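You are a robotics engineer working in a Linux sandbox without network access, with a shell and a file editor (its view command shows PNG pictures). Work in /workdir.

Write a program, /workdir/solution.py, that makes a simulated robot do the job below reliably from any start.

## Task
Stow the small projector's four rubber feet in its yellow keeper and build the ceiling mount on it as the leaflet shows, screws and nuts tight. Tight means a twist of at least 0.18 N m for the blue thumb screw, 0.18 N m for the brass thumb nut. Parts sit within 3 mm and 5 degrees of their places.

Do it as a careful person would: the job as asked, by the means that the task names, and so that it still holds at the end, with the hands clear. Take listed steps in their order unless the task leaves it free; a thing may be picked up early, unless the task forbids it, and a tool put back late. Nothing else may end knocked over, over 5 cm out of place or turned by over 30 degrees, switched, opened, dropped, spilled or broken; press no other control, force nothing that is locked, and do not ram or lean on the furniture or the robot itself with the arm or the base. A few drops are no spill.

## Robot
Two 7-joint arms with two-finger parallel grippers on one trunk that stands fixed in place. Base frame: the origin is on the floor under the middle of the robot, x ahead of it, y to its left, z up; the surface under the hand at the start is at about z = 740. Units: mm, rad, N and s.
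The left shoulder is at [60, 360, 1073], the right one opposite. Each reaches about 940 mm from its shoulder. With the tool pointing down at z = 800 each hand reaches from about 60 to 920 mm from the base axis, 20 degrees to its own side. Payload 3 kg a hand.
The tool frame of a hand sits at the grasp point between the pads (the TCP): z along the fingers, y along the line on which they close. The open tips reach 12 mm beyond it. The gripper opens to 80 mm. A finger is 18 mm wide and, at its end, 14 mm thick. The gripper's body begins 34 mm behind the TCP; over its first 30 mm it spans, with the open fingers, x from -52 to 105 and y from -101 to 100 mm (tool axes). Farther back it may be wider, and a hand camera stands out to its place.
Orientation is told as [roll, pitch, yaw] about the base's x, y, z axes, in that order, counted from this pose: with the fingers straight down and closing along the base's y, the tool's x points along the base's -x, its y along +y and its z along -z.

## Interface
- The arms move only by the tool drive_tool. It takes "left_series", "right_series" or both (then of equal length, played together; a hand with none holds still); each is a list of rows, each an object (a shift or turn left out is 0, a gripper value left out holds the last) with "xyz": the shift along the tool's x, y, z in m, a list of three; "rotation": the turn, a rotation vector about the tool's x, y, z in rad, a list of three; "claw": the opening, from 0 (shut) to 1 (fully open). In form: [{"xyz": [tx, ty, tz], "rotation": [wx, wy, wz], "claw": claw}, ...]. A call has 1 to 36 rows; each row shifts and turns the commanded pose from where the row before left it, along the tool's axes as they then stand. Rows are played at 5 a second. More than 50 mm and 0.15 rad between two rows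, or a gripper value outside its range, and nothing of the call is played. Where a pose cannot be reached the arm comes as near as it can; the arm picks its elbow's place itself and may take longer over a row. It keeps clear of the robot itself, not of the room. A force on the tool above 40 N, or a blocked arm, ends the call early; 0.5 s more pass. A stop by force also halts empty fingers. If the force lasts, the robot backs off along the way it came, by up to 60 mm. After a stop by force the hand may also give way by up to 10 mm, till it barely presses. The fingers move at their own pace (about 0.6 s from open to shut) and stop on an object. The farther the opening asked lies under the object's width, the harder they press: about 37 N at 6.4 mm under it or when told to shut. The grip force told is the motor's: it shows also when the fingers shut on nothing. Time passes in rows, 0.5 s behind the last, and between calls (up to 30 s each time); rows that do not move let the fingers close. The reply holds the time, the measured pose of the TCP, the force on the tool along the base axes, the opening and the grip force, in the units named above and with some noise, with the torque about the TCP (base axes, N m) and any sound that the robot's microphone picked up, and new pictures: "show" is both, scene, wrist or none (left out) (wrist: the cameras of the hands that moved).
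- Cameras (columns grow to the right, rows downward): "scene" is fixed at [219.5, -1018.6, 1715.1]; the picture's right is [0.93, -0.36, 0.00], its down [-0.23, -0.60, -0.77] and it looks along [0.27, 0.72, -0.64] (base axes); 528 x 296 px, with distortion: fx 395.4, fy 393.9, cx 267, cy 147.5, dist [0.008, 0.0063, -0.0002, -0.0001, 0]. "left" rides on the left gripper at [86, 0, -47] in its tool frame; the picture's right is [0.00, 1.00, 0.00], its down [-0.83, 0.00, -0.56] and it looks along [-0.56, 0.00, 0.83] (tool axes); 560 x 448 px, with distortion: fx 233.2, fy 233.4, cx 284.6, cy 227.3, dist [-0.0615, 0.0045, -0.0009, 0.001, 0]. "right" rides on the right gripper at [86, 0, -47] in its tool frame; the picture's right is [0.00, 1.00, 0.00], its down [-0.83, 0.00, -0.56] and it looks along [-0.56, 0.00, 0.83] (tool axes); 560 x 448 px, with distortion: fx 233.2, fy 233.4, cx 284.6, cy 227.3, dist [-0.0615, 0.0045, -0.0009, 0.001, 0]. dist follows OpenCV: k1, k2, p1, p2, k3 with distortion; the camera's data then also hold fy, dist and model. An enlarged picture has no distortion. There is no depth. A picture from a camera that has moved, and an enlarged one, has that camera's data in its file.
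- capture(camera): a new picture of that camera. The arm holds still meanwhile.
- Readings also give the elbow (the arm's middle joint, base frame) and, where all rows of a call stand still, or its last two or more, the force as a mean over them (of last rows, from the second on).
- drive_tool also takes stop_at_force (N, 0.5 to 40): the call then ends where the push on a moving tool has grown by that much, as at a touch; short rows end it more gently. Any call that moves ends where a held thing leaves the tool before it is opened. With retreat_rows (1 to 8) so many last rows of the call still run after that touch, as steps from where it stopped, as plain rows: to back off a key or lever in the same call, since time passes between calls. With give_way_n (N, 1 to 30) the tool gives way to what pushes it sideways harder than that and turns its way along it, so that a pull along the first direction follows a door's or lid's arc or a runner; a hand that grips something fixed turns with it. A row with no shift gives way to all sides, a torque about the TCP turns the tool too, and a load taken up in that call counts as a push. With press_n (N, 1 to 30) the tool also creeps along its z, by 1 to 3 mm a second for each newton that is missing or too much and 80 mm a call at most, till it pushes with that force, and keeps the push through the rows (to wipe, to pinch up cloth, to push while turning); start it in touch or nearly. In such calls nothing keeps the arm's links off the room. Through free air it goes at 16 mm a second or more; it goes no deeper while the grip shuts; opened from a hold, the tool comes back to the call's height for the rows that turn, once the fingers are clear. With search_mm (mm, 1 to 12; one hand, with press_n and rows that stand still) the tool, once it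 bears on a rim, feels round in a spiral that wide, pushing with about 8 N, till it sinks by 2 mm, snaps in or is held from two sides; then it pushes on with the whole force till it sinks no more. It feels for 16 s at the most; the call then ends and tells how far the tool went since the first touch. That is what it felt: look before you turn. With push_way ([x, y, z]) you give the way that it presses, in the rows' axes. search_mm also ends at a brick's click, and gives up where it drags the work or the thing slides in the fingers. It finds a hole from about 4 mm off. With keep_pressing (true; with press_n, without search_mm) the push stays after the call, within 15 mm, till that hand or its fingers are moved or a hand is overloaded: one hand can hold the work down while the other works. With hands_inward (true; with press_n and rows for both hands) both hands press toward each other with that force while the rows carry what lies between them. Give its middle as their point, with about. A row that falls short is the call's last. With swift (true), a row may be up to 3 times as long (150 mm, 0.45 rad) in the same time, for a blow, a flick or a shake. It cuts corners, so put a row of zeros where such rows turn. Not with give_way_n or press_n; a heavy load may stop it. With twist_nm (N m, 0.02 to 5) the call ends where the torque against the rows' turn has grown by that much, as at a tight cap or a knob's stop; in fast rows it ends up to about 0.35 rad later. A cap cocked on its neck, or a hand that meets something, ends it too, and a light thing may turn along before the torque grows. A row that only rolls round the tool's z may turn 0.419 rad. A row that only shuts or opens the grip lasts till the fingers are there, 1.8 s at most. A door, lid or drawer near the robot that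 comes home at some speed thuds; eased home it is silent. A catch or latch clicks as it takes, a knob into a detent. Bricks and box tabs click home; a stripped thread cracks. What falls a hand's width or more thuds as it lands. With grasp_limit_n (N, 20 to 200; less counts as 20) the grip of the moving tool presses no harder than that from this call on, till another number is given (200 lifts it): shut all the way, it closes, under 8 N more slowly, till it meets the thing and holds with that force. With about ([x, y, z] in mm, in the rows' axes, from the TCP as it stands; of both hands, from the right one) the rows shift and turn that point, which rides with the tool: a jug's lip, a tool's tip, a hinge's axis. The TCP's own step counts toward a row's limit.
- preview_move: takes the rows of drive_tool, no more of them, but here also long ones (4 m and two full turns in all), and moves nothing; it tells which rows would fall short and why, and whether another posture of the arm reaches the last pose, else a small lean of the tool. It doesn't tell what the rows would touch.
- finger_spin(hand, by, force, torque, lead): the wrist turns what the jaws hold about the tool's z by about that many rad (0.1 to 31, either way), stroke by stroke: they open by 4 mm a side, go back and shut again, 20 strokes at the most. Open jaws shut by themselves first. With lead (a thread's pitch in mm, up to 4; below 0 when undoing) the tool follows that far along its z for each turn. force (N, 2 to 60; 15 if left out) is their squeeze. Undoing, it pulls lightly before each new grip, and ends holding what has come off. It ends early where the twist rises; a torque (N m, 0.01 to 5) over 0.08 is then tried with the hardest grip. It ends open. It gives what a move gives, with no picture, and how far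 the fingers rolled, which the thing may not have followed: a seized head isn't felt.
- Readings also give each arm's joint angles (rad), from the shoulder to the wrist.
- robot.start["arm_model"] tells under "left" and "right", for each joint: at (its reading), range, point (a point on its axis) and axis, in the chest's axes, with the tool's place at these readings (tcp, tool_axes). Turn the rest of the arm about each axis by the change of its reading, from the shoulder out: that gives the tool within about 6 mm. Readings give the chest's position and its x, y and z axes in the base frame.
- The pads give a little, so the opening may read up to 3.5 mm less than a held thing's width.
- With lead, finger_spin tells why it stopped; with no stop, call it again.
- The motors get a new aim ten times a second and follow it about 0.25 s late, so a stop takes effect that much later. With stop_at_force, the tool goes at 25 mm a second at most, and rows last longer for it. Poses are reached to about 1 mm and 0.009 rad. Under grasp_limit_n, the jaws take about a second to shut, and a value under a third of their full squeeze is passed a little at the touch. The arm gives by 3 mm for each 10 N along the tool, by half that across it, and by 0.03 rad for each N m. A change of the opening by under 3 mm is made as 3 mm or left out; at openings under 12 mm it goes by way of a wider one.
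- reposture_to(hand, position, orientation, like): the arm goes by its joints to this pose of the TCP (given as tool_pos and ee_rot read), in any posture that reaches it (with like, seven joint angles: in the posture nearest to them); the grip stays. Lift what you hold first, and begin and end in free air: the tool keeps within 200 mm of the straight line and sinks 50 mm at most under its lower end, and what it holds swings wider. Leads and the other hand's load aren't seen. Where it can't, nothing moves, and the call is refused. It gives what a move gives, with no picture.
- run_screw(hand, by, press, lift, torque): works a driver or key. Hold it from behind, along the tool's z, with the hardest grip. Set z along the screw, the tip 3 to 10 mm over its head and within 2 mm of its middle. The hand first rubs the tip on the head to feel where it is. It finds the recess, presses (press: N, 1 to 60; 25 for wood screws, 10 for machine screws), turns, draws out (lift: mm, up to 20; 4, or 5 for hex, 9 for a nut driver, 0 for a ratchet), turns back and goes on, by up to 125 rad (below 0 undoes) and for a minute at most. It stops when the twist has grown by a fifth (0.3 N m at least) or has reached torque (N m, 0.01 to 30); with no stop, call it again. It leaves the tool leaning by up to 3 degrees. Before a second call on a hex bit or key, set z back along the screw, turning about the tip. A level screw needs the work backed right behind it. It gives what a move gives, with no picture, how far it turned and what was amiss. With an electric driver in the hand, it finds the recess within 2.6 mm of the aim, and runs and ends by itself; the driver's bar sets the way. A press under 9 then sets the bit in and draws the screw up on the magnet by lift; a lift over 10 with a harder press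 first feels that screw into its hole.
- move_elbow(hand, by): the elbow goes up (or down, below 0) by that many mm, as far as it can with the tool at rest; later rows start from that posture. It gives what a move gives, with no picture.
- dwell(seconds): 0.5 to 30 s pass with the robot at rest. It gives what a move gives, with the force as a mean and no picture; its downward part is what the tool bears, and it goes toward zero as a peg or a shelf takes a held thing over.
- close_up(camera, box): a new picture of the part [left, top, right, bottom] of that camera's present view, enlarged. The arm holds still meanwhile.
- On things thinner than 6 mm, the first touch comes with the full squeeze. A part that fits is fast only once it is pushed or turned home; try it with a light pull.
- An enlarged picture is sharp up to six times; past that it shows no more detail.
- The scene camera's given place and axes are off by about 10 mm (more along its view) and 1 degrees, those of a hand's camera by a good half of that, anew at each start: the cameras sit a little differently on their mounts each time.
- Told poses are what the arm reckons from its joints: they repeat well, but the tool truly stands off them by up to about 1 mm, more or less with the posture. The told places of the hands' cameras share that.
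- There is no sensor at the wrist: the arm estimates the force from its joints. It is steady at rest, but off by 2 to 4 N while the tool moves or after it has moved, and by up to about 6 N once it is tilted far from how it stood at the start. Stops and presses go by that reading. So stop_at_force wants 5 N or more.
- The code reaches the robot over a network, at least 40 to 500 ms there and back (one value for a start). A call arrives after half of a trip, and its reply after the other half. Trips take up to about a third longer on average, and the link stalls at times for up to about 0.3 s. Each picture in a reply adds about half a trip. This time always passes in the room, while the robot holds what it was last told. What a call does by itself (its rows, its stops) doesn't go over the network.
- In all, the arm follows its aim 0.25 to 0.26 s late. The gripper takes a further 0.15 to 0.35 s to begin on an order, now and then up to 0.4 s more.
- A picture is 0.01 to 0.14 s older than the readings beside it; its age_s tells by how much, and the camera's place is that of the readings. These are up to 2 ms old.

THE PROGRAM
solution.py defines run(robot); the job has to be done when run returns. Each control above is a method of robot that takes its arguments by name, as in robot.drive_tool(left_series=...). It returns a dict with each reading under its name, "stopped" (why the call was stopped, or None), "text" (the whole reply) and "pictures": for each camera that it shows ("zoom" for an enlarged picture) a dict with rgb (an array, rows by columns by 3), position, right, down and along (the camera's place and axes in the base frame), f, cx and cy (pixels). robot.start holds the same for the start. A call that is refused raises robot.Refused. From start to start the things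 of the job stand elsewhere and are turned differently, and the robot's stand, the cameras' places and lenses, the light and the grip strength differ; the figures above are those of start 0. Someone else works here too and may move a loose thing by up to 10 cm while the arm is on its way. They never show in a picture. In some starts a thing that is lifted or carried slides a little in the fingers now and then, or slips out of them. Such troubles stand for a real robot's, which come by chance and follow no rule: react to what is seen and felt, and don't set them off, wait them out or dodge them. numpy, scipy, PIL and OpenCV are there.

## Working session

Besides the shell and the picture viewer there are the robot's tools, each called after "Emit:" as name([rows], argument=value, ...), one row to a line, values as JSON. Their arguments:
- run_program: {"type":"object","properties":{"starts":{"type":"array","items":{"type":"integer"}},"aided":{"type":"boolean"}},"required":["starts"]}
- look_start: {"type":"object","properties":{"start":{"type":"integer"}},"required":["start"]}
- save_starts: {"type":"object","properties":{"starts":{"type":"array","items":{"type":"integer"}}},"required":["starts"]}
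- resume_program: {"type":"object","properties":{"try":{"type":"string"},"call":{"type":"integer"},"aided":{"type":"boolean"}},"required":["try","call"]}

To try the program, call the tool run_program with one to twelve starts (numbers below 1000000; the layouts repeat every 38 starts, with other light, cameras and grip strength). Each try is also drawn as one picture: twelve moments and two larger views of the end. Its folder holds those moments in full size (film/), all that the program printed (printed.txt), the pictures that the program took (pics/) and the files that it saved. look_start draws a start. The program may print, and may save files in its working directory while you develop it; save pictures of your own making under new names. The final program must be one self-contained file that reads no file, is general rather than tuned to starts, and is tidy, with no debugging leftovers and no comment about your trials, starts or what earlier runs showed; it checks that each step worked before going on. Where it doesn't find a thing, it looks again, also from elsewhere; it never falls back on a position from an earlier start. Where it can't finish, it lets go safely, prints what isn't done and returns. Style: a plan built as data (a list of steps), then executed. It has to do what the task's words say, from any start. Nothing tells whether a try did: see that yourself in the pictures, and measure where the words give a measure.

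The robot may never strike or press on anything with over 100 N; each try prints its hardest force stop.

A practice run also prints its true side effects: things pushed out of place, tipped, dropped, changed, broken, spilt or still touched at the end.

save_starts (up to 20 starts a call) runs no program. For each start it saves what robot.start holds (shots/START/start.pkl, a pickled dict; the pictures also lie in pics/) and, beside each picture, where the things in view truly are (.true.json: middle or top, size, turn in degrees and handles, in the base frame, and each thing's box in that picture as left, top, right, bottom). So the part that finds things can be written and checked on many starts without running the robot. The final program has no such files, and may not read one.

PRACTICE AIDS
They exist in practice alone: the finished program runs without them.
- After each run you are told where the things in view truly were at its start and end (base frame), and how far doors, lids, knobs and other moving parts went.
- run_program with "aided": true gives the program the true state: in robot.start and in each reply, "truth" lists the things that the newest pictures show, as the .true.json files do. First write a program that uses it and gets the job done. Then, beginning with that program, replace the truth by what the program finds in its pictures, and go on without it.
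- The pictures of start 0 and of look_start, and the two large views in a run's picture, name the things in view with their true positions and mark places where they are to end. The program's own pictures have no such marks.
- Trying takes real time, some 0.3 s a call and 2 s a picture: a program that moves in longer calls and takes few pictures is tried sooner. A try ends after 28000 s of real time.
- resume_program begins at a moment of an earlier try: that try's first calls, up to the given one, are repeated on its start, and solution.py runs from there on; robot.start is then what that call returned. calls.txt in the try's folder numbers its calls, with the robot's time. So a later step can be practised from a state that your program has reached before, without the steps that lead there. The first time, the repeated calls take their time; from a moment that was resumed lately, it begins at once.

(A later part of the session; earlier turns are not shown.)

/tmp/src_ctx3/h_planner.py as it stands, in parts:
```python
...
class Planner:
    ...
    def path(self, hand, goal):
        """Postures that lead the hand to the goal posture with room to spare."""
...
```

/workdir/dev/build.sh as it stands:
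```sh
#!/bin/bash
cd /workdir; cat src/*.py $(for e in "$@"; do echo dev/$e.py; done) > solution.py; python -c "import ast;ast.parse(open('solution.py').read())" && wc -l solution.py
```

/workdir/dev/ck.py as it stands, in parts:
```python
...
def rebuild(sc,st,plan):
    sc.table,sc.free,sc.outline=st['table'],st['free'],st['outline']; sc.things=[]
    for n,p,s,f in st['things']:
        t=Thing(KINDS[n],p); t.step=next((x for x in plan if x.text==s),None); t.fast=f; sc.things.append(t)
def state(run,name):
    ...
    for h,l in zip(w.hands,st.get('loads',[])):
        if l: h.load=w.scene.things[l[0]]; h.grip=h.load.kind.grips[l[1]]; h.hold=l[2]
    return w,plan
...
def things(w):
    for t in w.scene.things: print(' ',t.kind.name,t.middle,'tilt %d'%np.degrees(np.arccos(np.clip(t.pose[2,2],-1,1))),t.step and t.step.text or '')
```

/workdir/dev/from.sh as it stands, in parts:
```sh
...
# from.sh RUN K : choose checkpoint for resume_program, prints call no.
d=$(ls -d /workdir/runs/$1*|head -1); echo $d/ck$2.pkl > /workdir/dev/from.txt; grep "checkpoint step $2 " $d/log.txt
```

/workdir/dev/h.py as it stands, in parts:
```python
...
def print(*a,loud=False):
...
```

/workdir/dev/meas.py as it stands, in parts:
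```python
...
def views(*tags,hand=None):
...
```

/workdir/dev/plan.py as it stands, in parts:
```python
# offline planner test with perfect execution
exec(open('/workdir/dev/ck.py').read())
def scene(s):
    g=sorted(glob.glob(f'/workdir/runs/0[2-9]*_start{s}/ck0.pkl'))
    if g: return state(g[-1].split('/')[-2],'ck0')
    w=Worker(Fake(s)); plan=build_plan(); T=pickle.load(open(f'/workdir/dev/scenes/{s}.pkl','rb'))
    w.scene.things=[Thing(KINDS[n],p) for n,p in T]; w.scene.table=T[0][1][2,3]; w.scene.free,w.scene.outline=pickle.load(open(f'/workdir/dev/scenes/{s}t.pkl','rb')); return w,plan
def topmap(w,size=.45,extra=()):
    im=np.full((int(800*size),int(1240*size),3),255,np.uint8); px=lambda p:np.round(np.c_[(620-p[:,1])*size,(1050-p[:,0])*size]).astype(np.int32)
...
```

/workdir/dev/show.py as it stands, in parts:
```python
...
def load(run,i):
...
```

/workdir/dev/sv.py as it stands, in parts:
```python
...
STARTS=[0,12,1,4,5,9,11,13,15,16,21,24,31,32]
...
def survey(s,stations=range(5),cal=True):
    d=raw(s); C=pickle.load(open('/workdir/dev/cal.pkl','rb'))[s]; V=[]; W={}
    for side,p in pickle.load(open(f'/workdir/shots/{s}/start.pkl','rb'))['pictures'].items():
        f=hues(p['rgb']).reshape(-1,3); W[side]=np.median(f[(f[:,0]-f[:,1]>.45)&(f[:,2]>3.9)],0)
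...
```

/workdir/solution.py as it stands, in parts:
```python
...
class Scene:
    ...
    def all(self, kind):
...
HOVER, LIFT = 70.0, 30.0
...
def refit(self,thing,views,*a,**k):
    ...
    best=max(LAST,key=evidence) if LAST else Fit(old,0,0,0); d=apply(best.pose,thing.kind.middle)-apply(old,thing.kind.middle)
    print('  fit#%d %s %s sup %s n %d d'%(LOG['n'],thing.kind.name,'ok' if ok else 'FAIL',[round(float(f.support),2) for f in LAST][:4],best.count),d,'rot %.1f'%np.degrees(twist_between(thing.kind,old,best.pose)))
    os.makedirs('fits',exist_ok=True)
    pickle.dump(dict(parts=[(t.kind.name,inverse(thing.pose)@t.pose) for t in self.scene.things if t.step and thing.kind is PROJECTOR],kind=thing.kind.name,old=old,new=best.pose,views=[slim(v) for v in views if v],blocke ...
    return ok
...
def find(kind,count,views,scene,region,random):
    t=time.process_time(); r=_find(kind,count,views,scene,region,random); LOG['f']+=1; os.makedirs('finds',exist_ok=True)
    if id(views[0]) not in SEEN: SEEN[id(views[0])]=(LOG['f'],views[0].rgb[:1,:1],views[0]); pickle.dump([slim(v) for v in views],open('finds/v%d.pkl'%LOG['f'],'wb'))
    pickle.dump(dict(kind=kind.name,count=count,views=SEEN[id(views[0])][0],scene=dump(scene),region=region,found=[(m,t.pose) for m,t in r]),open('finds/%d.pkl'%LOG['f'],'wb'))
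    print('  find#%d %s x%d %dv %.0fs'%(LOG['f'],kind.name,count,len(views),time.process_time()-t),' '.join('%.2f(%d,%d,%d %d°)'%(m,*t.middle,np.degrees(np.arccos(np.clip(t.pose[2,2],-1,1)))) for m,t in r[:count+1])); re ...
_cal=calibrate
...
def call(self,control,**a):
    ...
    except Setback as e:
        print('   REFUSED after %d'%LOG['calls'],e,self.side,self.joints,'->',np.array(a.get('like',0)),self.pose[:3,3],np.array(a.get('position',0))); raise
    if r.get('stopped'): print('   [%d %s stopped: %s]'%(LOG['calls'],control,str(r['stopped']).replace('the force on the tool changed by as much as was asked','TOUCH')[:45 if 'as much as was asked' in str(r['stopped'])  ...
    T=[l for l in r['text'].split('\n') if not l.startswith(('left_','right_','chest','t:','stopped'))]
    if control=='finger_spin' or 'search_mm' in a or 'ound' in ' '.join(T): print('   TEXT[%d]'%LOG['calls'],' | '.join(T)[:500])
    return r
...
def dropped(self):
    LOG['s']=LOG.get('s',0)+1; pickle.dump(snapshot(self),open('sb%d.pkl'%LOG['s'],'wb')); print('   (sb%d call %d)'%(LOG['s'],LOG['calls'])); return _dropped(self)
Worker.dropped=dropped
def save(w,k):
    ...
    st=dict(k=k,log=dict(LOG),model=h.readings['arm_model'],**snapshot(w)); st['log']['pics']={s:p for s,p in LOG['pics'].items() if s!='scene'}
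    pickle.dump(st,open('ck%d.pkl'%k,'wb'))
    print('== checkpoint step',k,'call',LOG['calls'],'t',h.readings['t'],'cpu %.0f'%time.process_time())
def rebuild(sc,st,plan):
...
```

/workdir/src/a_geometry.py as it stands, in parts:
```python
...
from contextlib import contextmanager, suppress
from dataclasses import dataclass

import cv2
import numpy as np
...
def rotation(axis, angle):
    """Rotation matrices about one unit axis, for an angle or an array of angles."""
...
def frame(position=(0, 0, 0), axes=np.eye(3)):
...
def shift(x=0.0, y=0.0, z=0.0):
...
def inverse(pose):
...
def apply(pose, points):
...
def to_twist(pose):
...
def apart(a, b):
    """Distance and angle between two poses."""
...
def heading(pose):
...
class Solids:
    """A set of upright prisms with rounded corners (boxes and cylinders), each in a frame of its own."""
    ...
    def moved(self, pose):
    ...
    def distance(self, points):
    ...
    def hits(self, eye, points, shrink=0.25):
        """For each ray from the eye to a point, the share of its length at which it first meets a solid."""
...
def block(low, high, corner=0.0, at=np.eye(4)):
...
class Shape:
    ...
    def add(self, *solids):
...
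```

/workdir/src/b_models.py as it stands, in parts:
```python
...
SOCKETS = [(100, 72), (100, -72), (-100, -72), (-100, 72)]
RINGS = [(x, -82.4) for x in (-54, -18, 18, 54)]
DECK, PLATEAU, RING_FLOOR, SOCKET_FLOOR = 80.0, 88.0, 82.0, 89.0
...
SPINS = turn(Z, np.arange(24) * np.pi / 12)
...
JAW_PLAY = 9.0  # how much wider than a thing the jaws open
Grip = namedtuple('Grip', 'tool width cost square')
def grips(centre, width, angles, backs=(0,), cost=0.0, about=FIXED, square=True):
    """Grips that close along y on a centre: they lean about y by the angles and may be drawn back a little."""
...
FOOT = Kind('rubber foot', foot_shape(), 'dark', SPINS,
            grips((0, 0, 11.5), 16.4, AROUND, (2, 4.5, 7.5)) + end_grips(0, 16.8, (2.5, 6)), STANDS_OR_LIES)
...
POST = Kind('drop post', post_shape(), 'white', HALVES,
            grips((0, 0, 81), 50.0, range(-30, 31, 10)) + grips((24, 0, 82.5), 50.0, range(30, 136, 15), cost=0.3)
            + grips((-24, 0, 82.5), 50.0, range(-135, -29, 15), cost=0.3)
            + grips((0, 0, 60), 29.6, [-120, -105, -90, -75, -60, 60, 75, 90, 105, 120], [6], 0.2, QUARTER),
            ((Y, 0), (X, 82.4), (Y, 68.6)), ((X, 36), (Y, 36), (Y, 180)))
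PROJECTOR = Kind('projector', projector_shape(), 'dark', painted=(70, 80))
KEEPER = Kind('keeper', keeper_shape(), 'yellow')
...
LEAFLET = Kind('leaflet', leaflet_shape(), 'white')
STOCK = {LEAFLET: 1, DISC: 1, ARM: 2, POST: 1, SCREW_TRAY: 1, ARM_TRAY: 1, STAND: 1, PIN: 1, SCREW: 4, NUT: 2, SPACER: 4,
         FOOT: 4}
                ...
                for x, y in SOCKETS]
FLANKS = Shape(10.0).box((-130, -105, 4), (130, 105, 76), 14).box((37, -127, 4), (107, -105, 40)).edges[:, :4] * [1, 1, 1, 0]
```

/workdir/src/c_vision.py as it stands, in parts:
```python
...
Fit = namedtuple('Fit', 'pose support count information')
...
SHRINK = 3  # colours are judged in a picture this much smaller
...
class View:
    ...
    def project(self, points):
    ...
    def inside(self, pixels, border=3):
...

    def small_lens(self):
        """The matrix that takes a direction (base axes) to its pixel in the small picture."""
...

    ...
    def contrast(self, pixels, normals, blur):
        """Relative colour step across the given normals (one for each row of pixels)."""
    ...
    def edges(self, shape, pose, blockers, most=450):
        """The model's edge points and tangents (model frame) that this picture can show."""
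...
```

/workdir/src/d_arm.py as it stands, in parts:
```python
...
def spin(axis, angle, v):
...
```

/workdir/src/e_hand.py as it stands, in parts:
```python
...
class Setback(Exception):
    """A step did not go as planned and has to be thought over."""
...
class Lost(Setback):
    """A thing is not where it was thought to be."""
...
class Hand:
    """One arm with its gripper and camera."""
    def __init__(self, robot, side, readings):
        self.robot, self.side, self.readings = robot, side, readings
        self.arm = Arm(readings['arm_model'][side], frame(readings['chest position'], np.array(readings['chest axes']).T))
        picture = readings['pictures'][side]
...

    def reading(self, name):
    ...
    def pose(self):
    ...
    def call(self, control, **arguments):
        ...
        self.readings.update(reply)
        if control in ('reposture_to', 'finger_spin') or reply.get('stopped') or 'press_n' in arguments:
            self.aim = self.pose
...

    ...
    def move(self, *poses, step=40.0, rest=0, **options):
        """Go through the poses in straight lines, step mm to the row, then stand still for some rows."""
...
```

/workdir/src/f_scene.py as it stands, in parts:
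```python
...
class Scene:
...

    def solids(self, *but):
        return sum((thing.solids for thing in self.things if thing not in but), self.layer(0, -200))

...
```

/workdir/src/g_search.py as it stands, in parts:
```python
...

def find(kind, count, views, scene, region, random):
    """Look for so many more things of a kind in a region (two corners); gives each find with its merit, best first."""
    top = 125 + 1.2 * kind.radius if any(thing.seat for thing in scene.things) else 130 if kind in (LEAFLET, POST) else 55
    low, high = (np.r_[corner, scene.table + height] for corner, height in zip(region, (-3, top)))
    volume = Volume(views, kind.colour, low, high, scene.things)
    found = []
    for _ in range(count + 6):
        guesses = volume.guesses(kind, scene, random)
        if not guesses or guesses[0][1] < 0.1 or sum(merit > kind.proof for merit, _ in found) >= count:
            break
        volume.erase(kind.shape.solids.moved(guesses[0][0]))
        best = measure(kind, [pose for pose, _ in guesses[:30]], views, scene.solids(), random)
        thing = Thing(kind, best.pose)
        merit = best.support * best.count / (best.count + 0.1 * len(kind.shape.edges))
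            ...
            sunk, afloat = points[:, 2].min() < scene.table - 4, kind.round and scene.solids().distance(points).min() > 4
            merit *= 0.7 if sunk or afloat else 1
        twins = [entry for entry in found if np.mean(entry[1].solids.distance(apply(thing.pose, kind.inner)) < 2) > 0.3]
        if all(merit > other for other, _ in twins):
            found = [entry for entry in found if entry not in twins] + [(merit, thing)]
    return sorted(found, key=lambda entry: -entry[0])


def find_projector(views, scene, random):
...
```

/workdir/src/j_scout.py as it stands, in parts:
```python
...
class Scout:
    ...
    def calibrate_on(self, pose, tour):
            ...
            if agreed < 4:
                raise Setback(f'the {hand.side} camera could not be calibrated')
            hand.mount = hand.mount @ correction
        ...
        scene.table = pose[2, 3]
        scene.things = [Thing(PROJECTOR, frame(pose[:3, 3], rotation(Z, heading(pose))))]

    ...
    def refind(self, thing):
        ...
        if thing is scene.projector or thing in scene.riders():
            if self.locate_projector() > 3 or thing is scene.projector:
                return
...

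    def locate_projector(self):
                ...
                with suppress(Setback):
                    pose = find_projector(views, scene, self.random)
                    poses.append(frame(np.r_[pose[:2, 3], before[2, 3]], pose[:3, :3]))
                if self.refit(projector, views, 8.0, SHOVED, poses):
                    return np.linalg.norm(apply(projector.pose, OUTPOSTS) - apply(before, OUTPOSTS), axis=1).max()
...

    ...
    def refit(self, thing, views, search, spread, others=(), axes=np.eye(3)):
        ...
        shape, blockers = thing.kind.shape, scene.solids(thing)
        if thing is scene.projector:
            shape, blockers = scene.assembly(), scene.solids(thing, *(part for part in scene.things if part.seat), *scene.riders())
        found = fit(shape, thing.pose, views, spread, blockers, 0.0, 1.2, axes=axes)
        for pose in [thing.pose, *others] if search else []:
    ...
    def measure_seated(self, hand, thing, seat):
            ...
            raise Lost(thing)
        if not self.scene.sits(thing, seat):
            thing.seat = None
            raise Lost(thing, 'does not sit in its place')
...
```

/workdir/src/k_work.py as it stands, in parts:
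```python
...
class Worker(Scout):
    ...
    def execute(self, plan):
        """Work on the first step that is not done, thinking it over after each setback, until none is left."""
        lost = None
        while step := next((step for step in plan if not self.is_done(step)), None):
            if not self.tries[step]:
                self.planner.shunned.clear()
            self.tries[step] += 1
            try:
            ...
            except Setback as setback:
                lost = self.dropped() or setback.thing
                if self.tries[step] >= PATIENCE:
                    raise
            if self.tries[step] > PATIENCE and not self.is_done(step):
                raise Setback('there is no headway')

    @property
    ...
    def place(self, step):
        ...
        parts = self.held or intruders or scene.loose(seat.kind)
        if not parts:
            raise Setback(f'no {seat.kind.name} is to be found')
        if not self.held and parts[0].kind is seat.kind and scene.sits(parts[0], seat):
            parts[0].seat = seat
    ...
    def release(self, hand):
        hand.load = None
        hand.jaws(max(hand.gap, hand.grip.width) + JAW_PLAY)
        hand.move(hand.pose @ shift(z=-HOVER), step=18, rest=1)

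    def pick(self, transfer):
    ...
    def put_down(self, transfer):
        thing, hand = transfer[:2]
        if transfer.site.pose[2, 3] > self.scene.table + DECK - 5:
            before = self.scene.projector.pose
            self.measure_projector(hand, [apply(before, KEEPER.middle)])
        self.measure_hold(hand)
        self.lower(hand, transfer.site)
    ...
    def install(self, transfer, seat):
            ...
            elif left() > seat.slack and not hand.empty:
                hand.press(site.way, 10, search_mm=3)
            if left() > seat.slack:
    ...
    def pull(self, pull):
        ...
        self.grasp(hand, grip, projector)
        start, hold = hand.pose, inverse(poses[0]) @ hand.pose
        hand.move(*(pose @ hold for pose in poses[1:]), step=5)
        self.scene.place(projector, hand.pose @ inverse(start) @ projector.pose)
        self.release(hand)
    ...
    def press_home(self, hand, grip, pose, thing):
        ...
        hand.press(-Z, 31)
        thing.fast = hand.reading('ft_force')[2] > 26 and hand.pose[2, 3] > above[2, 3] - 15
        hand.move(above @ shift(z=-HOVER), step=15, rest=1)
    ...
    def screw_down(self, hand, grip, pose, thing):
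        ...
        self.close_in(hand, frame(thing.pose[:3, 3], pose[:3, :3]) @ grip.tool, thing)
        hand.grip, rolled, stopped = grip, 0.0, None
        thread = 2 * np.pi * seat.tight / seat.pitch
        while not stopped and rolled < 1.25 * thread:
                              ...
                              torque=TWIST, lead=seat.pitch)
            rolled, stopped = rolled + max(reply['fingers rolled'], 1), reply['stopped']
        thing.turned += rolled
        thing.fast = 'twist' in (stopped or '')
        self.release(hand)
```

```bash
cd /workdir && cat > dev/ed.py <<'E'
def sub(f,a,b,n=1):
    f='/workdir/src/'+[x for x in __import__('os').listdir('/workdir/src') if x.startswith(f)][0]
    s=open(f).read(); assert s.count(a)>=1,(f,a); assert n!=1 or s.count(a)==1,('ambiguous',f,a); open(f,'w').write(s.replace(a,b) if n==0 else s.replace(a,b,n))
E
python - <<'E'
exec(open('/workdir/dev/ed.py').read())
sub('j',", *(part for part in scene.things if part.seat), *scene.riders())",", *(part for part in scene.things if part.seat))")
sub('j','''        if thing is scene.projector:
            shape, blockers =''','''        if thing is scene.projector:
            scene.place(thing, scene.level(thing.pose))
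            shape, blockers =''')
sub('j','''        scene.things = [Thing(PROJECTOR, frame(pose[:3, 3], rotation(Z, heading(pose))))]''','''        scene.things = [Thing(PROJECTOR, scene.level(pose))]''')
sub('j','''                    pose = find_projector(views, scene, self.random)
                    poses.append(frame(np.r_[pose[:2, 3], before[2, 3]], pose[:3, :3]))
''','''                    poses.append(find_projector(views, scene, self.random))
''')
sub('j','''        if not self.scene.sits(thing, seat):
''','''        thing.fast = thing.fast and self.scene.sits(thing, seat)
        if not self.scene.sits(thing, seat):
''')
sub('f','''    def solids(self, *but):''','''    def level(self, pose):
        return frame(np.r_[pose[:2, 3], self.table], rotation(Z, heading(pose)))

    def solids(self, *but):''')
sub('k','''        lost = None
        while step := next((step for step in plan if not self.is_done(step)), None):
            if not self.tries[step]:
                self.planner.shunned.clear()
''','''        lost, trouble = None, 'there is no headway'
        while step := next((step for step in plan if not self.is_done(step)), None):
            if not self.tries[step]:
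                self.planner.shunned.clear()
            elif self.tries[step] >= PATIENCE:
                raise Setback(trouble)
''')
sub('k','''                lost = self.dropped() or setback.thing
                if self.tries[step] >= PATIENCE:
                    raise
            if self.tries[step] > PATIENCE and not self.is_done(step):
                raise Setback('there is no headway')
''','''                lost, trouble = self.dropped() or setback.thing, str(setback)
''')
sub('k','''        if not parts:
''','''        if not parts:
            self.tries[step] += PATIENCE // 3
''')
sub('k','''        hand.jaws(max(hand.gap, hand.grip.width) + JAW_PLAY)
        hand.move(hand.pose @ shift(z=-HOVER), step=18, rest=1)
''','''        self.back_off(hand, max(hand.gap, hand.grip.width))

    def back_off(self, hand, width):
        hand.jaws(width + JAW_PLAY)
        hand.move(hand.pose @ shift(z=-HOVER), step=18, rest=1)
''')
sub('k','''        hand.grip, rolled, stopped = grip, 0.0, None
''','''        rolled, stopped = 0.0, None
''')
sub('k','''        thing.fast = 'twist' in (stopped or '')
        self.release(hand)
''','''        thing.fast = 'twist' in (stopped or '')
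        self.back_off(hand, grip.width)
''')
sub('k','''        start, hold = hand.pose, inverse(poses[0]) @ hand.pose
''','''        hold = inverse(poses[0]) @ hand.pose
''')
sub('k',"hand.pose @ inverse(start) @ projector.pose)","poses[-1] @ inverse(poses[0]) @ projector.pose)")
sub('k','''        if transfer.site.pose[2, 3] > self.scene.table + DECK - 5:
            before = self.scene.projector.pose
            self.measure_projector(hand, [apply(before, KEEPER.middle)])
''','''        spot, projector = transfer.site.pose[:3, 3], self.scene.projector
        if spot[2] > self.scene.table + DECK - 5 and self.refit(projector, [hand.look(spot, 150)], 4.0, LEVEL) is False:
            raise Lost(projector)
''')
sub('g','''def find(kind, count, views, scene, region, random):
    """Look for so many more things of a kind in a region (two corners); gives each find with its merit, best first."""
    top = 125 + 1.2 * kind.radius if any(thing.seat for thing in scene.things) else 130 if kind in (LEAFLET, POST) else 55
    low, high = (np.r_[corner, scene.table + height] for corner, height in zip(region, (-3, top)))
    volume = Volume(views, kind.colour, low, high, scene.things)
    found = []
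    for _ in range(count + 6):
        guesses = volume.guesses(kind, scene, random)
        if not guesses or guesses[0][1] < 0.1 or sum(merit > kind.proof for merit, _ in found) >= count:
            break
        volume.erase(kind.shape.solids.moved(guesses[0][0]))
        best = measure(kind, [pose for pose, _ in guesses[:30]], views, scene.solids(), random)
''','''def by_colour(kind, count, views, scene, region, random):
    """Yields rough poses of a kind for each of so many places that have its colour, the likeliest first."""
    top = 125 + 1.2 * kind.radius if any(thing.seat for thing in scene.things) else 130 if kind in (LEAFLET, POST) else 55
    low, high = (np.r_[corner, scene.table + height] for corner, height in zip(region, (-3, top)))
    volume = Volume(views, kind.colour, low, high, scene.things)
    for _ in range(count):
        guesses = volume.guesses(kind, scene, random)
        if not guesses or guesses[0][1] < 0.1:
            return
        volume.erase(kind.shape.solids.moved(guesses[0][0]))
        yield [pose for pose, _ in guesses[:30]]


def by_outline(kind, count, views, scene):
    """The same for places on the projector's deck, where a dark thing shows by its edges alone."""
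    solids, sky = PROJECTOR.shape.solids, 2e4 * Z
    spots = np.mgrid[-124:125:2.0, -99:100:2.0, 0:1].reshape(3, -1).T
    spots[:, 2] = sky[2] * (1 - np.concatenate([solids.hits(sky, part, 0.0) for part in np.array_split(spots, 12)]))
    spots = np.vstack([spots[spots[:, 2] > DECK - 1], [(x, y, RING_FLOOR + out) for x, y in RINGS for out in (0, 3)]])
    spots = apply(scene.projector.pose, spots)
    spots = spots[scene.solids(scene.projector).distance(spots + 8 * Z) > 7]
    attitudes = [kind.rests[0]] + [spun @ kind.rests[1] for spun in SPINS[:12]]
    sums, counts = np.zeros((len(attitudes), len(spots))), np.full(len(spots), 1.0)
    for view in views:
        seen = np.flatnonzero(view.inside(view.project(spots + 8 * Z), 15))
        seen = seen[view.hand.hits(view.eye, spots[seen]) > 1]
        if len(seen):
            middle = spots[seen].mean(0)
            counts[seen] += 1
            for scores, attitude in zip(sums, attitudes):
                points, tangents = view.edges(kind.shape, frame(middle) @ attitude, Solids(), 30)
                points = apply(attitude, points)
                normals = view.normals(points + middle, tangents @ attitude[:3, :3].T)[1]
                if len(points):
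                    step_up = view.contrast(view.project(points[:, None] + spots[seen]), normals, 2.5)
                    scores[seen] += (step_up / (step_up + 0.12)).mean(0)
    sums /= counts
    for _ in range(count):
        near = np.linalg.norm(spots - spots[sums.max(0).argmax()], axis=1) < 12
        yield [frame(spots[near][sums[k, near].argmax()]) @ attitudes[k] for k in np.argsort(-sums[:, near].max(1))[:4]]
        sums[:, near] = 0


def find(kind, count, views, scene, region, random):
    """Look for so many more things of a kind in a region (two corners); gives each find with its merit, best first."""
    found = []
    for poses in chain(by_colour(kind, count + 6, views, scene, region, random),
                       by_outline(kind, count + 8, views, scene) if kind is FOOT else []):
        if sum(merit > kind.proof for merit, _ in found) >= count:
            break
        best = measure(kind, poses, views, scene.solids(), random)
''')
sub('a','''from dataclasses import dataclass
''','''from dataclasses import dataclass
from itertools import chain
''')
E
cat > dev/t.py <<'E'
exec(open('/workdir/dev/sv.py').read())
for s in STARTS[:int(sys.argv[1])]:
    V,P=survey(s); sc=Scene(P[2,3]); sc.things=[Thing(PROJECTOR,P)]; t=time.time(); rnd=np.random.default_rng(0); o=[]
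    for poses in by_outline(FOOT,9,V,sc):
        b=measure(FOOT,poses,V,sc.solids(),rnd); l=apply(inverse(P)@b.pose,FOOT.middle); d=np.linalg.norm(np.c_[SOCKETS,[97.4]*4]-l,axis=1).min()
        o.append('%.2f%s'%(b.support,'*' if d<3 else '(%d,%d)'%tuple(l[:2])))
    print(s,'%.0fs'%(time.time()-t),*o)
E
python dev/t.py 8
```

```text
0 5s 0.70(53,-84) 0.80* 0.63(-53,-80) 0.85* 0.75(18,-81) 0.86* 0.65(-17,-84) 0.84* 0.61(53,-81)
12 4s 0.87* 0.68(-61,-86) 0.80* 0.82* 0.89* 0.72(52,-82) 0.69(-19,-83) 0.57(18,-79) 0.71(52,-82)
1 5s 0.69* 0.81* 0.48(17,-78) 0.60(54,-81) 0.79* 0.58(-16,-81) 0.58(-56,-80) 0.66* 0.74(55,-82)
4 4s 0.84* 0.83* 0.83* 0.67(54,-83) 0.69(-55,-85) 0.66(16,-84) 0.66(-19,-84) 0.69* 0.74(54,-85)
5 4s 0.85* 0.89* 0.63(18,-83) 0.78* 0.85* 0.64(55,-81) 0.58(-17,-85) 0.70(-51,-79) 0.64(-15,-83)
9 5s 0.83* 0.75* 0.72(18,-81) 0.63(-16,-82) 0.69(54,-80) 0.85* 0.73* 0.79(-54,-83) 0.66(-17,-81)
11 4s 0.57(54,-81) 0.90* 0.54(-53,-81) 0.85* 0.71(-18,-81) 0.82* 0.76* 0.80(17,-81) 0.70(-22,-3)
13 4s 0.83* 0.77* 0.87* 0.71(17,-81) 0.63(54,-81) 0.64(-53,-80) 0.82* 0.63(-16,-81) 0.74(54,-80)
```

```bash
cd /workdir && python - <<'E'
exec(open('/workdir/dev/ed.py').read())
sub('c','''    def small_lens(self):''','''    def share_at(self, colour, points):
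        """How likely each of some points in the room shows in a colour."""
        share = self.share(colour)
        columns, rows = np.clip(self.project(points) / SHRINK, 0, np.array(share.shape[::-1]) - 1).astype(int).T
        return share[rows, columns]

    def small_lens(self):''')
sub('g','''            middle = spots[seen].mean(0)
''','''            middle, coloured = spots[seen].mean(0), view.share_at(kind.colour, spots[seen] + 4 * Z)
''')
sub('g',"scores[seen] += (step_up / (step_up + 0.12)).mean(0)","scores[seen] += (step_up / (step_up + 0.12)).mean(0) * (0.3 + 0.7 * coloured)")
E
cat > dev/t.py <<'E'
exec(open('/workdir/dev/sv.py').read())
def col(kind,pose,V):
    p=apply(pose,kind.inner); return np.median([v.share_at(kind.colour,p).mean() for v in V if v.inside(v.project(p)).all()] or [0])
for s in STARTS[:int(sys.argv[1])]:
    V,P=survey(s); sc=Scene(P[2,3]); sc.things=[Thing(PROJECTOR,P)]; t=time.time(); rnd=np.random.default_rng(0); o=[]
    for poses in by_outline(FOOT,7,V,sc):
        b=measure(FOOT,poses,V,sc.solids(),rnd); l=apply(inverse(P)@b.pose,FOOT.middle); d=np.linalg.norm(np.c_[SOCKETS,[97.4]*4]-l,axis=1).min()
        o.append('%.2f/%.2f%s'%(b.support,col(FOOT,b.pose,V),'*' if d<3 else '(%d,%d)'%tuple(l[:2])))
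    print(s,'%.0fs'%(time.time()-t),*o)
E
python dev/t.py 14
```

```text
0 4s 0.85/0.68* 0.80/0.80* 0.86/0.72* 0.84/0.64* 0.83/0.75* 0.64/0.65(-102,-73) 0.69/0.00(-54,-82)
12 5s 0.87/0.66* 0.80/0.71* 0.80/0.72* 0.89/0.69* 0.54/0.71* 0.57/0.59(22,5) 0.52/0.75*
1 5s 0.69/0.81* 0.82/0.74* 0.66/0.72* 0.79/0.73* 0.48/0.94(-109,-72) 0.47/0.93(-98,90) 0.57/0.00(-56,-81)
4 4s 0.83/0.81* 0.84/0.73* 0.83/0.72* 0.69/0.75* 0.65/0.00(53,-84) 0.50/0.83* 0.57/0.00(-54,-78)
5 4s 0.85/0.80* 0.89/0.71* 0.78/0.76* 0.85/0.68* 0.60/0.77* 0.83/0.94(-96,-68) 0.60/0.74*
9 4s 0.75/0.76* 0.85/0.72* 0.83/0.71* 0.73/0.75* 0.59/0.72* 0.59/0.67(9,5) 0.54/0.71(-99,72)
11 4s 0.85/0.81* 0.90/0.78* 0.76/0.82* 0.82/0.65* 0.27/0.86(14,-62) 0.73/0.00(33,-76) 0.49/0.00(55,-82)
13 4s 0.83/0.82* 0.87/0.62* 0.77/0.81* 0.82/0.80* 0.67/0.55(2,4) 0.68/0.65(8,5) 0.35/0.78(-76,-76)
15 4s 0.85/0.70* 0.89/0.55* 0.85/0.66* 0.90/0.66* 0.59/0.67* 0.59/0.00(61,-85) 0.68/0.63*
16 3s 0.84/0.82* 0.91/0.76* 0.85/0.84* 0.69/0.54* 0.58/0.76* 0.60/0.73(103,-72) 0.74/0.71(8,-3)
21 4s 0.89/0.61* 0.78/0.64* 0.77/0.74* 0.77/0.66* 0.58/0.75(98,-70) 0.59/0.64* 0.69/0.60(16,5)
24 4s 0.76/0.65* 0.64/0.71* 0.81/0.73* 0.86/0.77* 0.58/0.00(-18,-83) 0.60/0.00(-51,-77) 0.51/0.78(0,-61)
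31 5s 0.85/0.83* 0.79/0.74* 0.72/0.82* 0.87/0.80* 0.55/0.75* 0.64/0.70(-17,-7) 0.61/0.00(52,-78)
32 4s 0.88/0.83* 0.81/0.82* 0.81/0.81* 0.78/0.88* 0.57/0.69(-10,5) 0.53/0.74(35,-62) 0.69/0.00(-54,-83)
```

```bash
cd /workdir && python - <<'E'
exec(open('/workdir/dev/ed.py').read())
sub('g','''            merit *= 0.7 if sunk or afloat else 1
''','''            merit *= 0.7 if sunk or afloat else 1
        if kind is FOOT:  # the edges of the keeper's rings and of the label's print can pass for it
            points = apply(thing.pose, kind.inner)
            shares = [view.share_at(kind.colour, points).mean() for view in views if view.inside(view.project(points)).all()]
            merit *= 0.5 if np.median(shares or [0]) < 0.25 else 1
            merit *= 0.8 if LABEL.moved(scene.projector.pose).distance(points).min() < 0 else 1
''')
sub('b','''FLANKS =''','''LABEL = block((-42, -18, PLATEAU), (42, 18, PLATEAU + 10))
FLANKS =''')
E
cat > dev/h.py <<'E'
import pickle,time,os,glob,traceback,sys
np.set_printoptions(precision=2,suppress=True,linewidth=170)
LOG=dict(n=0,calls=0,f=0,s=0); EVENTS=[]; WK=[]
KINDS={k.name:k for k in list(globals().values()) if isinstance(k,Kind)}
_print=print; _out=open('log.txt','w')
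def print(*a,loud=False):
    _print(*a,file=_out,flush=True)
    if loud: _print(*a,flush=True)
def slim(v): return dict(jpg=cv2.imencode('.jpg',v.rgb,[1,95,cv2.IMWRITE_JPEG_SAMPLING_FACTOR,cv2.IMWRITE_JPEG_SAMPLING_FACTOR_444])[1],f=v.focal,cx=v.centre[0],cy=v.centre[1],pose=v.pose,hand=(v.hand.poses,v.hand.sizes),wood=v.wood)
_refit=Scout.refit; _fit=fit; LAST=[]
def fit(*a,**k):
    r=_fit(*a,**k); LAST.append(r); del LAST[:-50]; return r
def refit(self,thing,views,*a,**k):
    old=thing.pose; del LAST[:]; ok=_refit(self,thing,views,*a,**k); LOG['n']+=1; P=thing.kind is PROJECTOR; b=self.scene.solids(thing,*[t for t in self.scene.things if t.seat and P])
    best=max(LAST,key=evidence) if LAST else Fit(old,0,0,0); d=apply(best.pose,thing.kind.middle)-apply(old,thing.kind.middle); who=sys._getframe(1).f_code.co_name
    print('  fit#%d %s %s %s sup %s n %d d'%(LOG['n'],who,thing.kind.name,{True:'ok',False:'FAIL',None:'UNCLEAR'}[ok],'/'.join(dict.fromkeys('%.2f'%f.support for f in (LAST[0],best))),best.count),d,'rot %.1f'%np.degrees(twist_between(thing.kind,old,best.pose)))
    os.makedirs('fits',exist_ok=True)
    pickle.dump(dict(parts=[(t.kind.name,inverse(thing.pose)@t.pose) for t in self.scene.things if t.seat and P],kind=thing.kind.name,old=old,new=best.pose,views=[slim(v) for v in views if v][:6],blockers=(b.poses,b.sizes),a=a,k=k,who=who,ok=ok),open('fits/%d.pkl'%LOG['n'],'wb'))
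    return ok
Scout.refit=refit
def dump(sc): return dict(table=sc.table,free=sc.free,outline=sc.outline,things=[(t.kind.name,t.pose,t.seat and t.seat.name,t.fast) for t in sc.things])
_find=find; SEEN={}
def find(kind,count,views,scene,region,random):
    t=time.process_time(); r=_find(kind,count,views,scene,region,random); LOG['f']+=1; os.makedirs('finds',exist_ok=True)
    if SEEN.get('v') is not views[0]: SEEN.update(v=views[0],n=LOG['f']); pickle.dump([slim(v) for v in views],open('finds/v%d.pkl'%LOG['f'],'wb'))
    pickle.dump(dict(kind=kind.name,count=count,views=SEEN['n'],scene=dump(scene),region=region,found=[(m,t.pose) for m,t in r]),open('finds/%d.pkl'%LOG['f'],'wb'))
    print('  find#%d %s x%d %dv %.0fs'%(LOG['f'],kind.name,count,len(views),time.process_time()-t),' '.join('%.2f(%d,%d,%d %d°)'%(m,*t.middle,np.degrees(np.arccos(np.clip(t.pose[2,2],-1,1)))) for m,t in r[:count+1])); return r
_cal=calibrate
def calibrate(*a):
    r=_cal(*a); print('  calibrated',len(a[2]),r[2],to_twist(r[0])*[1,1,1,57,57,57],r[1][:3,3],'%.2f'%np.degrees(heading(r[1]))); return r
_call=Hand.call
def call(self,control,**a):
    try: r=_call(self,control,**a); LOG['calls']+=1
    except Setback as e:
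        print('   REFUSED after %d'%LOG['calls'],e,self.side,self.joints,'->',np.array(a.get('like',0))); raise
    if r.get('stopped') and 'as much as was asked' not in r['stopped'] and control!='finger_spin': print('   [%d %s STOP: %s]'%(LOG['calls'],control,r['stopped'][:200]),self.reading('ft_force'))
    T=[l for l in r['text'].split('\n') if not l.startswith(('left_','right_','chest','t:','stopped','stops so far'))]
    if control=='finger_spin': print('   spin[%d] %.1f rad z %.2f'%(LOG['calls'],r['fingers rolled'],self.pose[2,3]),self.reading('ft_force'),r['stopped'],' | '.join(l for l in T if not l.startswith(('fingers','strokes'))))
    elif 'search_mm' in a or 'ound' in ' '.join(T): print('   TEXT[%d]'%LOG['calls'],' | '.join(T)[:400])
    elif 'press_n' in a: print('   pressed z %.2f'%self.pose[2,3],self.reading('ft_force'))
    return r
Hand.call=call
def snapshot(w): return dict(readings={k:v for k,v in w.hands[0].readings.items() if k!='pictures'},mounts=[x.mount for x in w.hands],**dump(w.scene),shunned=list(w.planner.shunned),
    loads=[h.load and h.load in w.scene.things and (w.scene.things.index(h.load),tuple(h.grip),h.hold) for h in w.hands])
_dropped=Worker.dropped
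def dropped(self):
    e=sys.exc_info()[1]
    if e:
        LOG['s']+=1; pickle.dump(snapshot(self),open('sb%d.pkl'%LOG['s'],'wb')); where=[f.name for f in traceback.extract_tb(e.__traceback__) if f.name not in('execute','perform','wrapped','trying','fasten')]
        print(' SETBACK sb%d call %d: %s'%(LOG['s'],LOG['calls'],e),'@','>'.join(where)); EVENTS.append('%d:%s'%(LOG.get('k',0),str(e).replace('the ','')[:60]))
    return _dropped(self)
Worker.dropped=dropped
def wrap_method(cls,name,before=None,after=None):
    f=getattr(cls,name)
    def wrapped(self,*a,**k):
        if before: before(self,*a,**k)
        r=f(self,*a,**k)
        if after: after(self,r,*a,**k)
        return r
    setattr(cls,name,wrapped)
lean=lambda p:int(np.degrees(np.arccos(np.clip(-p[2,2],-1,1))))
def b_perform(w,m,seat=None):
    if isinstance(m,Pull): print(' PULL',m.hand.side,m.poses[0][:3,3],'->',m.poses[-1][:3,3],'%.0f deg'%np.degrees(apart(m.poses[0],m.poses[-1])[1]),'cpu %.0f'%time.process_time()); EVENTS.append('pull')
    else: print(' transfer',m.thing.kind.name,m.hand.side,m.thing.middle.round(),'->',m.site.pose[:3,3].round(),'final' if m.final else 'STOP','lean',[lean(p@m.grip.tool) for p in (m.source,m.site.pose)],'w',m.grip.width,'cpu %.0f'%time.process_time())
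wrap_method(Worker,'perform',b_perform)
wrap_method(Worker,'grasp',None,lambda w,r,h,g,t:print('   gap',h.gap))
wrap_method(Worker,'lower',None,lambda w,r,h,s:print('   lowered','touch' if r else 'NO TOUCH',(h.load.pose[:3,3]-s.pose[:3,3]),h.reading('ft_force')))
wrap_method(Scout,'locate_projector',None,lambda w,r:print('   projector moved by %.1f'%r))
_sits=Scene.sits
def sits(sc,t,seat):
    r=_sits(sc,t,seat); s=sc.site(seat); off=t.middle-apply(s.pose,t.kind.middle); m='   sits %s out %.2f aside %.2f angle %.1f'%(bool(r),-off@s.way,np.linalg.norm(np.cross(off,s.way)),np.degrees(twist_between(t.kind,t.pose,s.pose)))
    if m!=LOG.get('m'): print(m)
    LOG['m']=m; return r
Scene.sits=sits
def save(w,k):
    h=w.hands[0]; h.call('dwell',seconds=0.5);
    st=dict(k=k,log=dict(LOG),model=h.readings['arm_model'],**snapshot(w)); st['log']['pics']={s:p for s,p in LOG['pics'].items() if s!='scene'}
    pickle.dump(st,open('ck%d.pkl'%k,'wb'))
    print('== checkpoint step',k,'call',LOG['calls'],'t',h.readings['t'],'cpu %.0f'%time.process_time())
def rebuild(w,st,plan):
    sc=w.scene; sc.table,sc.free,sc.outline=st['table'],st['free'],st['outline']; sc.things=[]
    for n,p,s,f in st['things']:
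        t=Thing(KINDS[n],p); t.seat=next((x.seat for x in plan if x.seat and x.seat.name==s),None); t.fast=f; sc.things.append(t)
    for x,m in zip(w.hands,st['mounts']): x.mount=m
def restore(robot,plan):
    if robot.start['t']<1: LOG['pics']=robot.start['pictures']; return Worker(robot)
    st=pickle.load(open(open('/workdir/dev/from.txt').read().strip(),'rb')); LOG.update(st['log']); robot.start['arm_model']=st['model']; robot.start['pictures']=LOG['pics']; w=Worker(robot)
    rebuild(w,st,plan); w.finished={s for s in plan[:st['k']] if not s.seat}; return w
LASTSTEP=99; HOOK=None
class Enough(Exception): pass
def run(robot):
    plan=build_plan(); w=restore(robot,plan); WK.append(w)
    def b_step(w,step):
        k=plan.index(step)
        if k!=LOG.get('k'):
            LOG['k']=k
            if k and not w.held and not os.path.exists('ck%d.pkl'%k): save(w,k)
            if k>=LASTSTEP: raise Enough()
            print('STEP',k,step.action,step.seat.name if step.seat else '')
        if HOOK: HOOK(w,k,plan)
    LOG.pop('k',None)
    for a in {s.action for s in plan}: wrap_method(Worker,a,b_step)
    try:
        try: w.execute(plan); end='DONE'
        except Setback as e: end='GAVE UP at %d: %s'%(LOG['k'],e)
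        except Enough: end='ENOUGH'
        w.withdraw()
    except Exception as e: end='CRASH at %s %r'%(LOG.get('k'),e); print(traceback.format_exc())
    print(end,'t %.0f cpu %.0f'%(w.hands[0].readings['t'],time.process_time()),'|',' | '.join(EVENTS[:8]),'(%d events)'%len(EVENTS),loud=True)
E
python - <<'E'
s=open('/workdir/dev/ck.py').read()
s=s.replace("sc.table,sc.free,sc.outline=st['table'],st['free'],st['outline']; sc.things=[]","sc.table,sc.free,sc.outline=st['table'],st['free'],st['outline']; sc.things=[]\n    if sc.free.shape[1]==2: sc.free=np.c_[sc.free,np.full(len(sc.free),45)]")
s=s.replace("t.step=next((x for x in plan if x.text==s),None)","t.seat=next((x.seat for x in plan if x.seat and x.seat.name==s),None)")
s=s.replace("h.grip=h.load.kind.grips[l[1]]","h.grip=Grip(*l[1])").replace("t.step and t.step.text or ''","t.seat and t.seat.name or ''")
s=s.replace("    return w,plan\ndef finds","    w.planner.shunned=st.get('shunned',[])\n    return w,plan\ndef finds")
open('/workdir/dev/ck.py','w').write(s)
E
cat > dev/t.py <<'E'
exec(open('/workdir/dev/sv.py').read())
for s in STARTS:
    V,P=survey(s); sc=Scene(P[2,3]); map_table(V,sc); pickle.dump((sc.free,sc.outline),open(f'/workdir/dev/scenes/{s}t.pkl','wb'))
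E
python dev/t.py
cat > dev/sim.py <<'E'
# offline: run the executor with perfect skills; prints the moves chosen per layout
exec(open('/workdir/dev/plan.py').read())
def simulate(w,plan,verbose=False):
    out=[]; sc=w.scene
    def perform(m,seat=None):
        if isinstance(m,Pull):
            out.append('PULL(%s %.0fmm %.0fdeg)'%(m.hand.side[0],*np.multiply(apart(m.poses[0],m.poses[-1]),[1,57.3]))); sc.place(sc.projector,m.poses[-1]); return
        m.thing.pose=m.site.pose
        L=[int(np.degrees(np.arccos(np.clip(-(p@m.grip.tool)[2,2],-1,1)))) for p in (m.source,m.site.pose)]
        if m.final: m.thing.seat=seat
        out.append('%s%s%s'%(m.thing.kind.name.split()[-1][:2],'' if m.final else '>stop','' if max(L)<25 else '%d/%d'%tuple(L)))
    def fasten(seat,means):
        t=sc.anchor(seat)
        try: w.planner.from_above(t); t.fast=True
        except Blocked: perform(w.way_out([t],w.planner.from_above))
    w.perform,w.fasten,w.search=perform,fasten,lambda *a:None; w.finished={plan[0],plan[-1]}
    t=time.time()
    for step in plan:
        for i in range(10):
            if w.is_done(step): break
            w.tries[step]+=1
            try:
                if getattr(w,step.action)(step): w.finished.add(step)
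            except Setback as e: return out+['FAIL %s %s: %s'%(step.action,step.seat and step.seat.name,e)],time.time()-t
        else: return out+['LOOP %s'%(step.seat and step.seat.name)],time.time()-t
    return out,time.time()-t
if __name__=='__main__' and len(sys.argv)>1:
  for s in map(int,sys.argv[1:]):
    w,plan=scene(s); miss={k.name:w.scene.missing(k) for k in STOCK if w.scene.missing(k)}; s0=w.planner.stretch(w.scene.projector.pose)
    o,t=simulate(w,plan); print(s,'stretch %.0f'%s0,miss or '','%.0fs'%t,*o,flush=True)
E
sed -i "s#0\[2-9\]\*_start{s}/ck0.pkl#[0-9]*_start{s}/ck1.pkl#; s#\[-2\],'ck0')#[-2],'ck1')#; s#g=sorted(glob.glob(\(.*\)))\$#g=[x for x in sorted(glob.glob(\1)) if x.split('/')[-2]>'024']#" dev/plan.py; sed -n 3,6p dev/plan.py | cut -c1-160
(timeout 550 python dev/sim.py 0 1 4 5 9 11 12 > /tmp/a.txt 2>&1 &  timeout 550 python dev/sim.py 13 15 16 21 24 31 32 > /tmp/b.txt 2>&1; wait); cat /tmp/a.txt /tmp/b.txt
```

```text
def scene(s):
    g=[x for x in sorted(glob.glob(f'/workdir/runs/[0-9]*_start{s}/ck1.pkl')) if x.split('/')[-2]>'024']
    if g: return state(g[-1].split('/')[-2],'ck1')
    w=Worker(Fake(s)); plan=build_plan(); T=pickle.load(open(f'/workdir/dev/scenes/{s}.pkl','rb'))
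0 stretch 771  7s fo fo fo fo sp sp sp sp30/30 ar ar sc30/60 sc15/74 sc14/89 sc44/45 di nu nu>stop5/45 nu30/30 po pi28/29
1 stretch 702  37s fo fo fo fo sp sp sp29/30 sp>stop44/45 sp ar ar sc30/59 sc30/59 sc16/75 sc>stop sc45/45 di30/30 nu nu43/45 po PULL(l 38mm 4deg) pi27/33
4 stretch 771  7s fo fo fo fo sp sp sp sp ar ar sc15/74 sc29/60 sc>stop sc45/45 sc>stop sc45/45 di29/30 nu nu po pi43/45
5 stretch 764  62s fo fo fo fo sp sp sp sp ar ar sc14/75 sc30/59 PULL(r 80mm 0deg) sc>stop sc45/44 FAIL place thumb screw 4 in its socket: no way is found to make room
9 stretch 783  13s fo fo fo fo sp sp sp sp ar ar sc45/45 sc23/90 sc30/60 sc di nu nu po30/30 PULL(r 38mm 4deg) pi28/33
11 stretch 826  10s sc>stop PULL(l 60mm 0deg) fo fo fo fo sp sp sp sp ar ar sc29/59 sc16/75 sc6/90 PULL(l 20mm 0deg) sc>stop45/45 sc14/74 di nu nu>stop nu45/45 po7/89 pi44/45
12 stretch 875  39s PULL(r 58mm 5deg) sp>stop44/45 fo>stop nu>stop45/45 PULL(l 80mm 0deg) fo fo fo fo sp sp sp sp ar ar sc14/74 sc30/59 sc18/90 FAIL place thumb screw 4 in its socket: no way is found to make room
13 stretch 777  27s fo fo fo fo sp sp sp PULL(l 38mm 29deg) sp>stop sp>stop14/74 sp ar ar sc14/74 sc45/45 sc15/75 FAIL place thumb screw 4 in its socket: no way is found to make room
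15 stretch 746  65s fo fo fo fo sp sp sp PULL(l 38mm 4deg) po>stop50/51 sp>stop44/44 sp ar ar PULL(l 20mm 0deg) sc19/75 sc>stop32/29 sc45/45 PULL(l 20mm 0deg) sc>stop sc29/60 FAIL place thumb screw 4 in its socket: no way is found to make room
16 stretch 595  16s fo fo fo fo sp sp sp sp ar ar sc15/74 sc30/59 sc29/60 sc>stop sc29/60 di nu nu FAIL place the drop post in the clevis: no way is found to make room
21 stretch 836  7s PULL(l 51mm 10deg) fo fo fo fo sp sp sp sp ar ar sc15/75 sc30/59 sc30/59 sc45/45 di nu nu po>stop41/37 po7/90 pi28/33
24 stretch 704  22s fo fo fo fo sp sp po>stop sp PULL(l 20mm 0deg) sc>stop sp>stop16/74 sp ar ar sc29/59 sc45/44 sc>stop sc45/45 sc9/90 di nu nu28/29 po pi45/44
31 stretch 757  26s fo fo fo fo sp sp sp sp ar ar sc30/60 sc29/59 sc>stop sc14/74 PULL(r 16mm 4deg) sc>stop sc45/45 di30/30 nu nu po5/30 PULL(r 28mm 17deg) pi35/33
32 stretch 830  24s PULL(l 28mm 17deg) fo fo fo fo sp sp sp>stop45/45 sp PULL(l 38mm 4deg) sp>stop sp>stop14/74 sp ar ar sc16/74 sc30/59 sc15/75 FAIL place thumb screw 4 in its socket: no way is found to make room
```

```bash
cd /workdir && mkdir -p bak/c6b && cp src/* bak/c6b/ && dev/build.sh h
```

```text
2462 solution.py
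```

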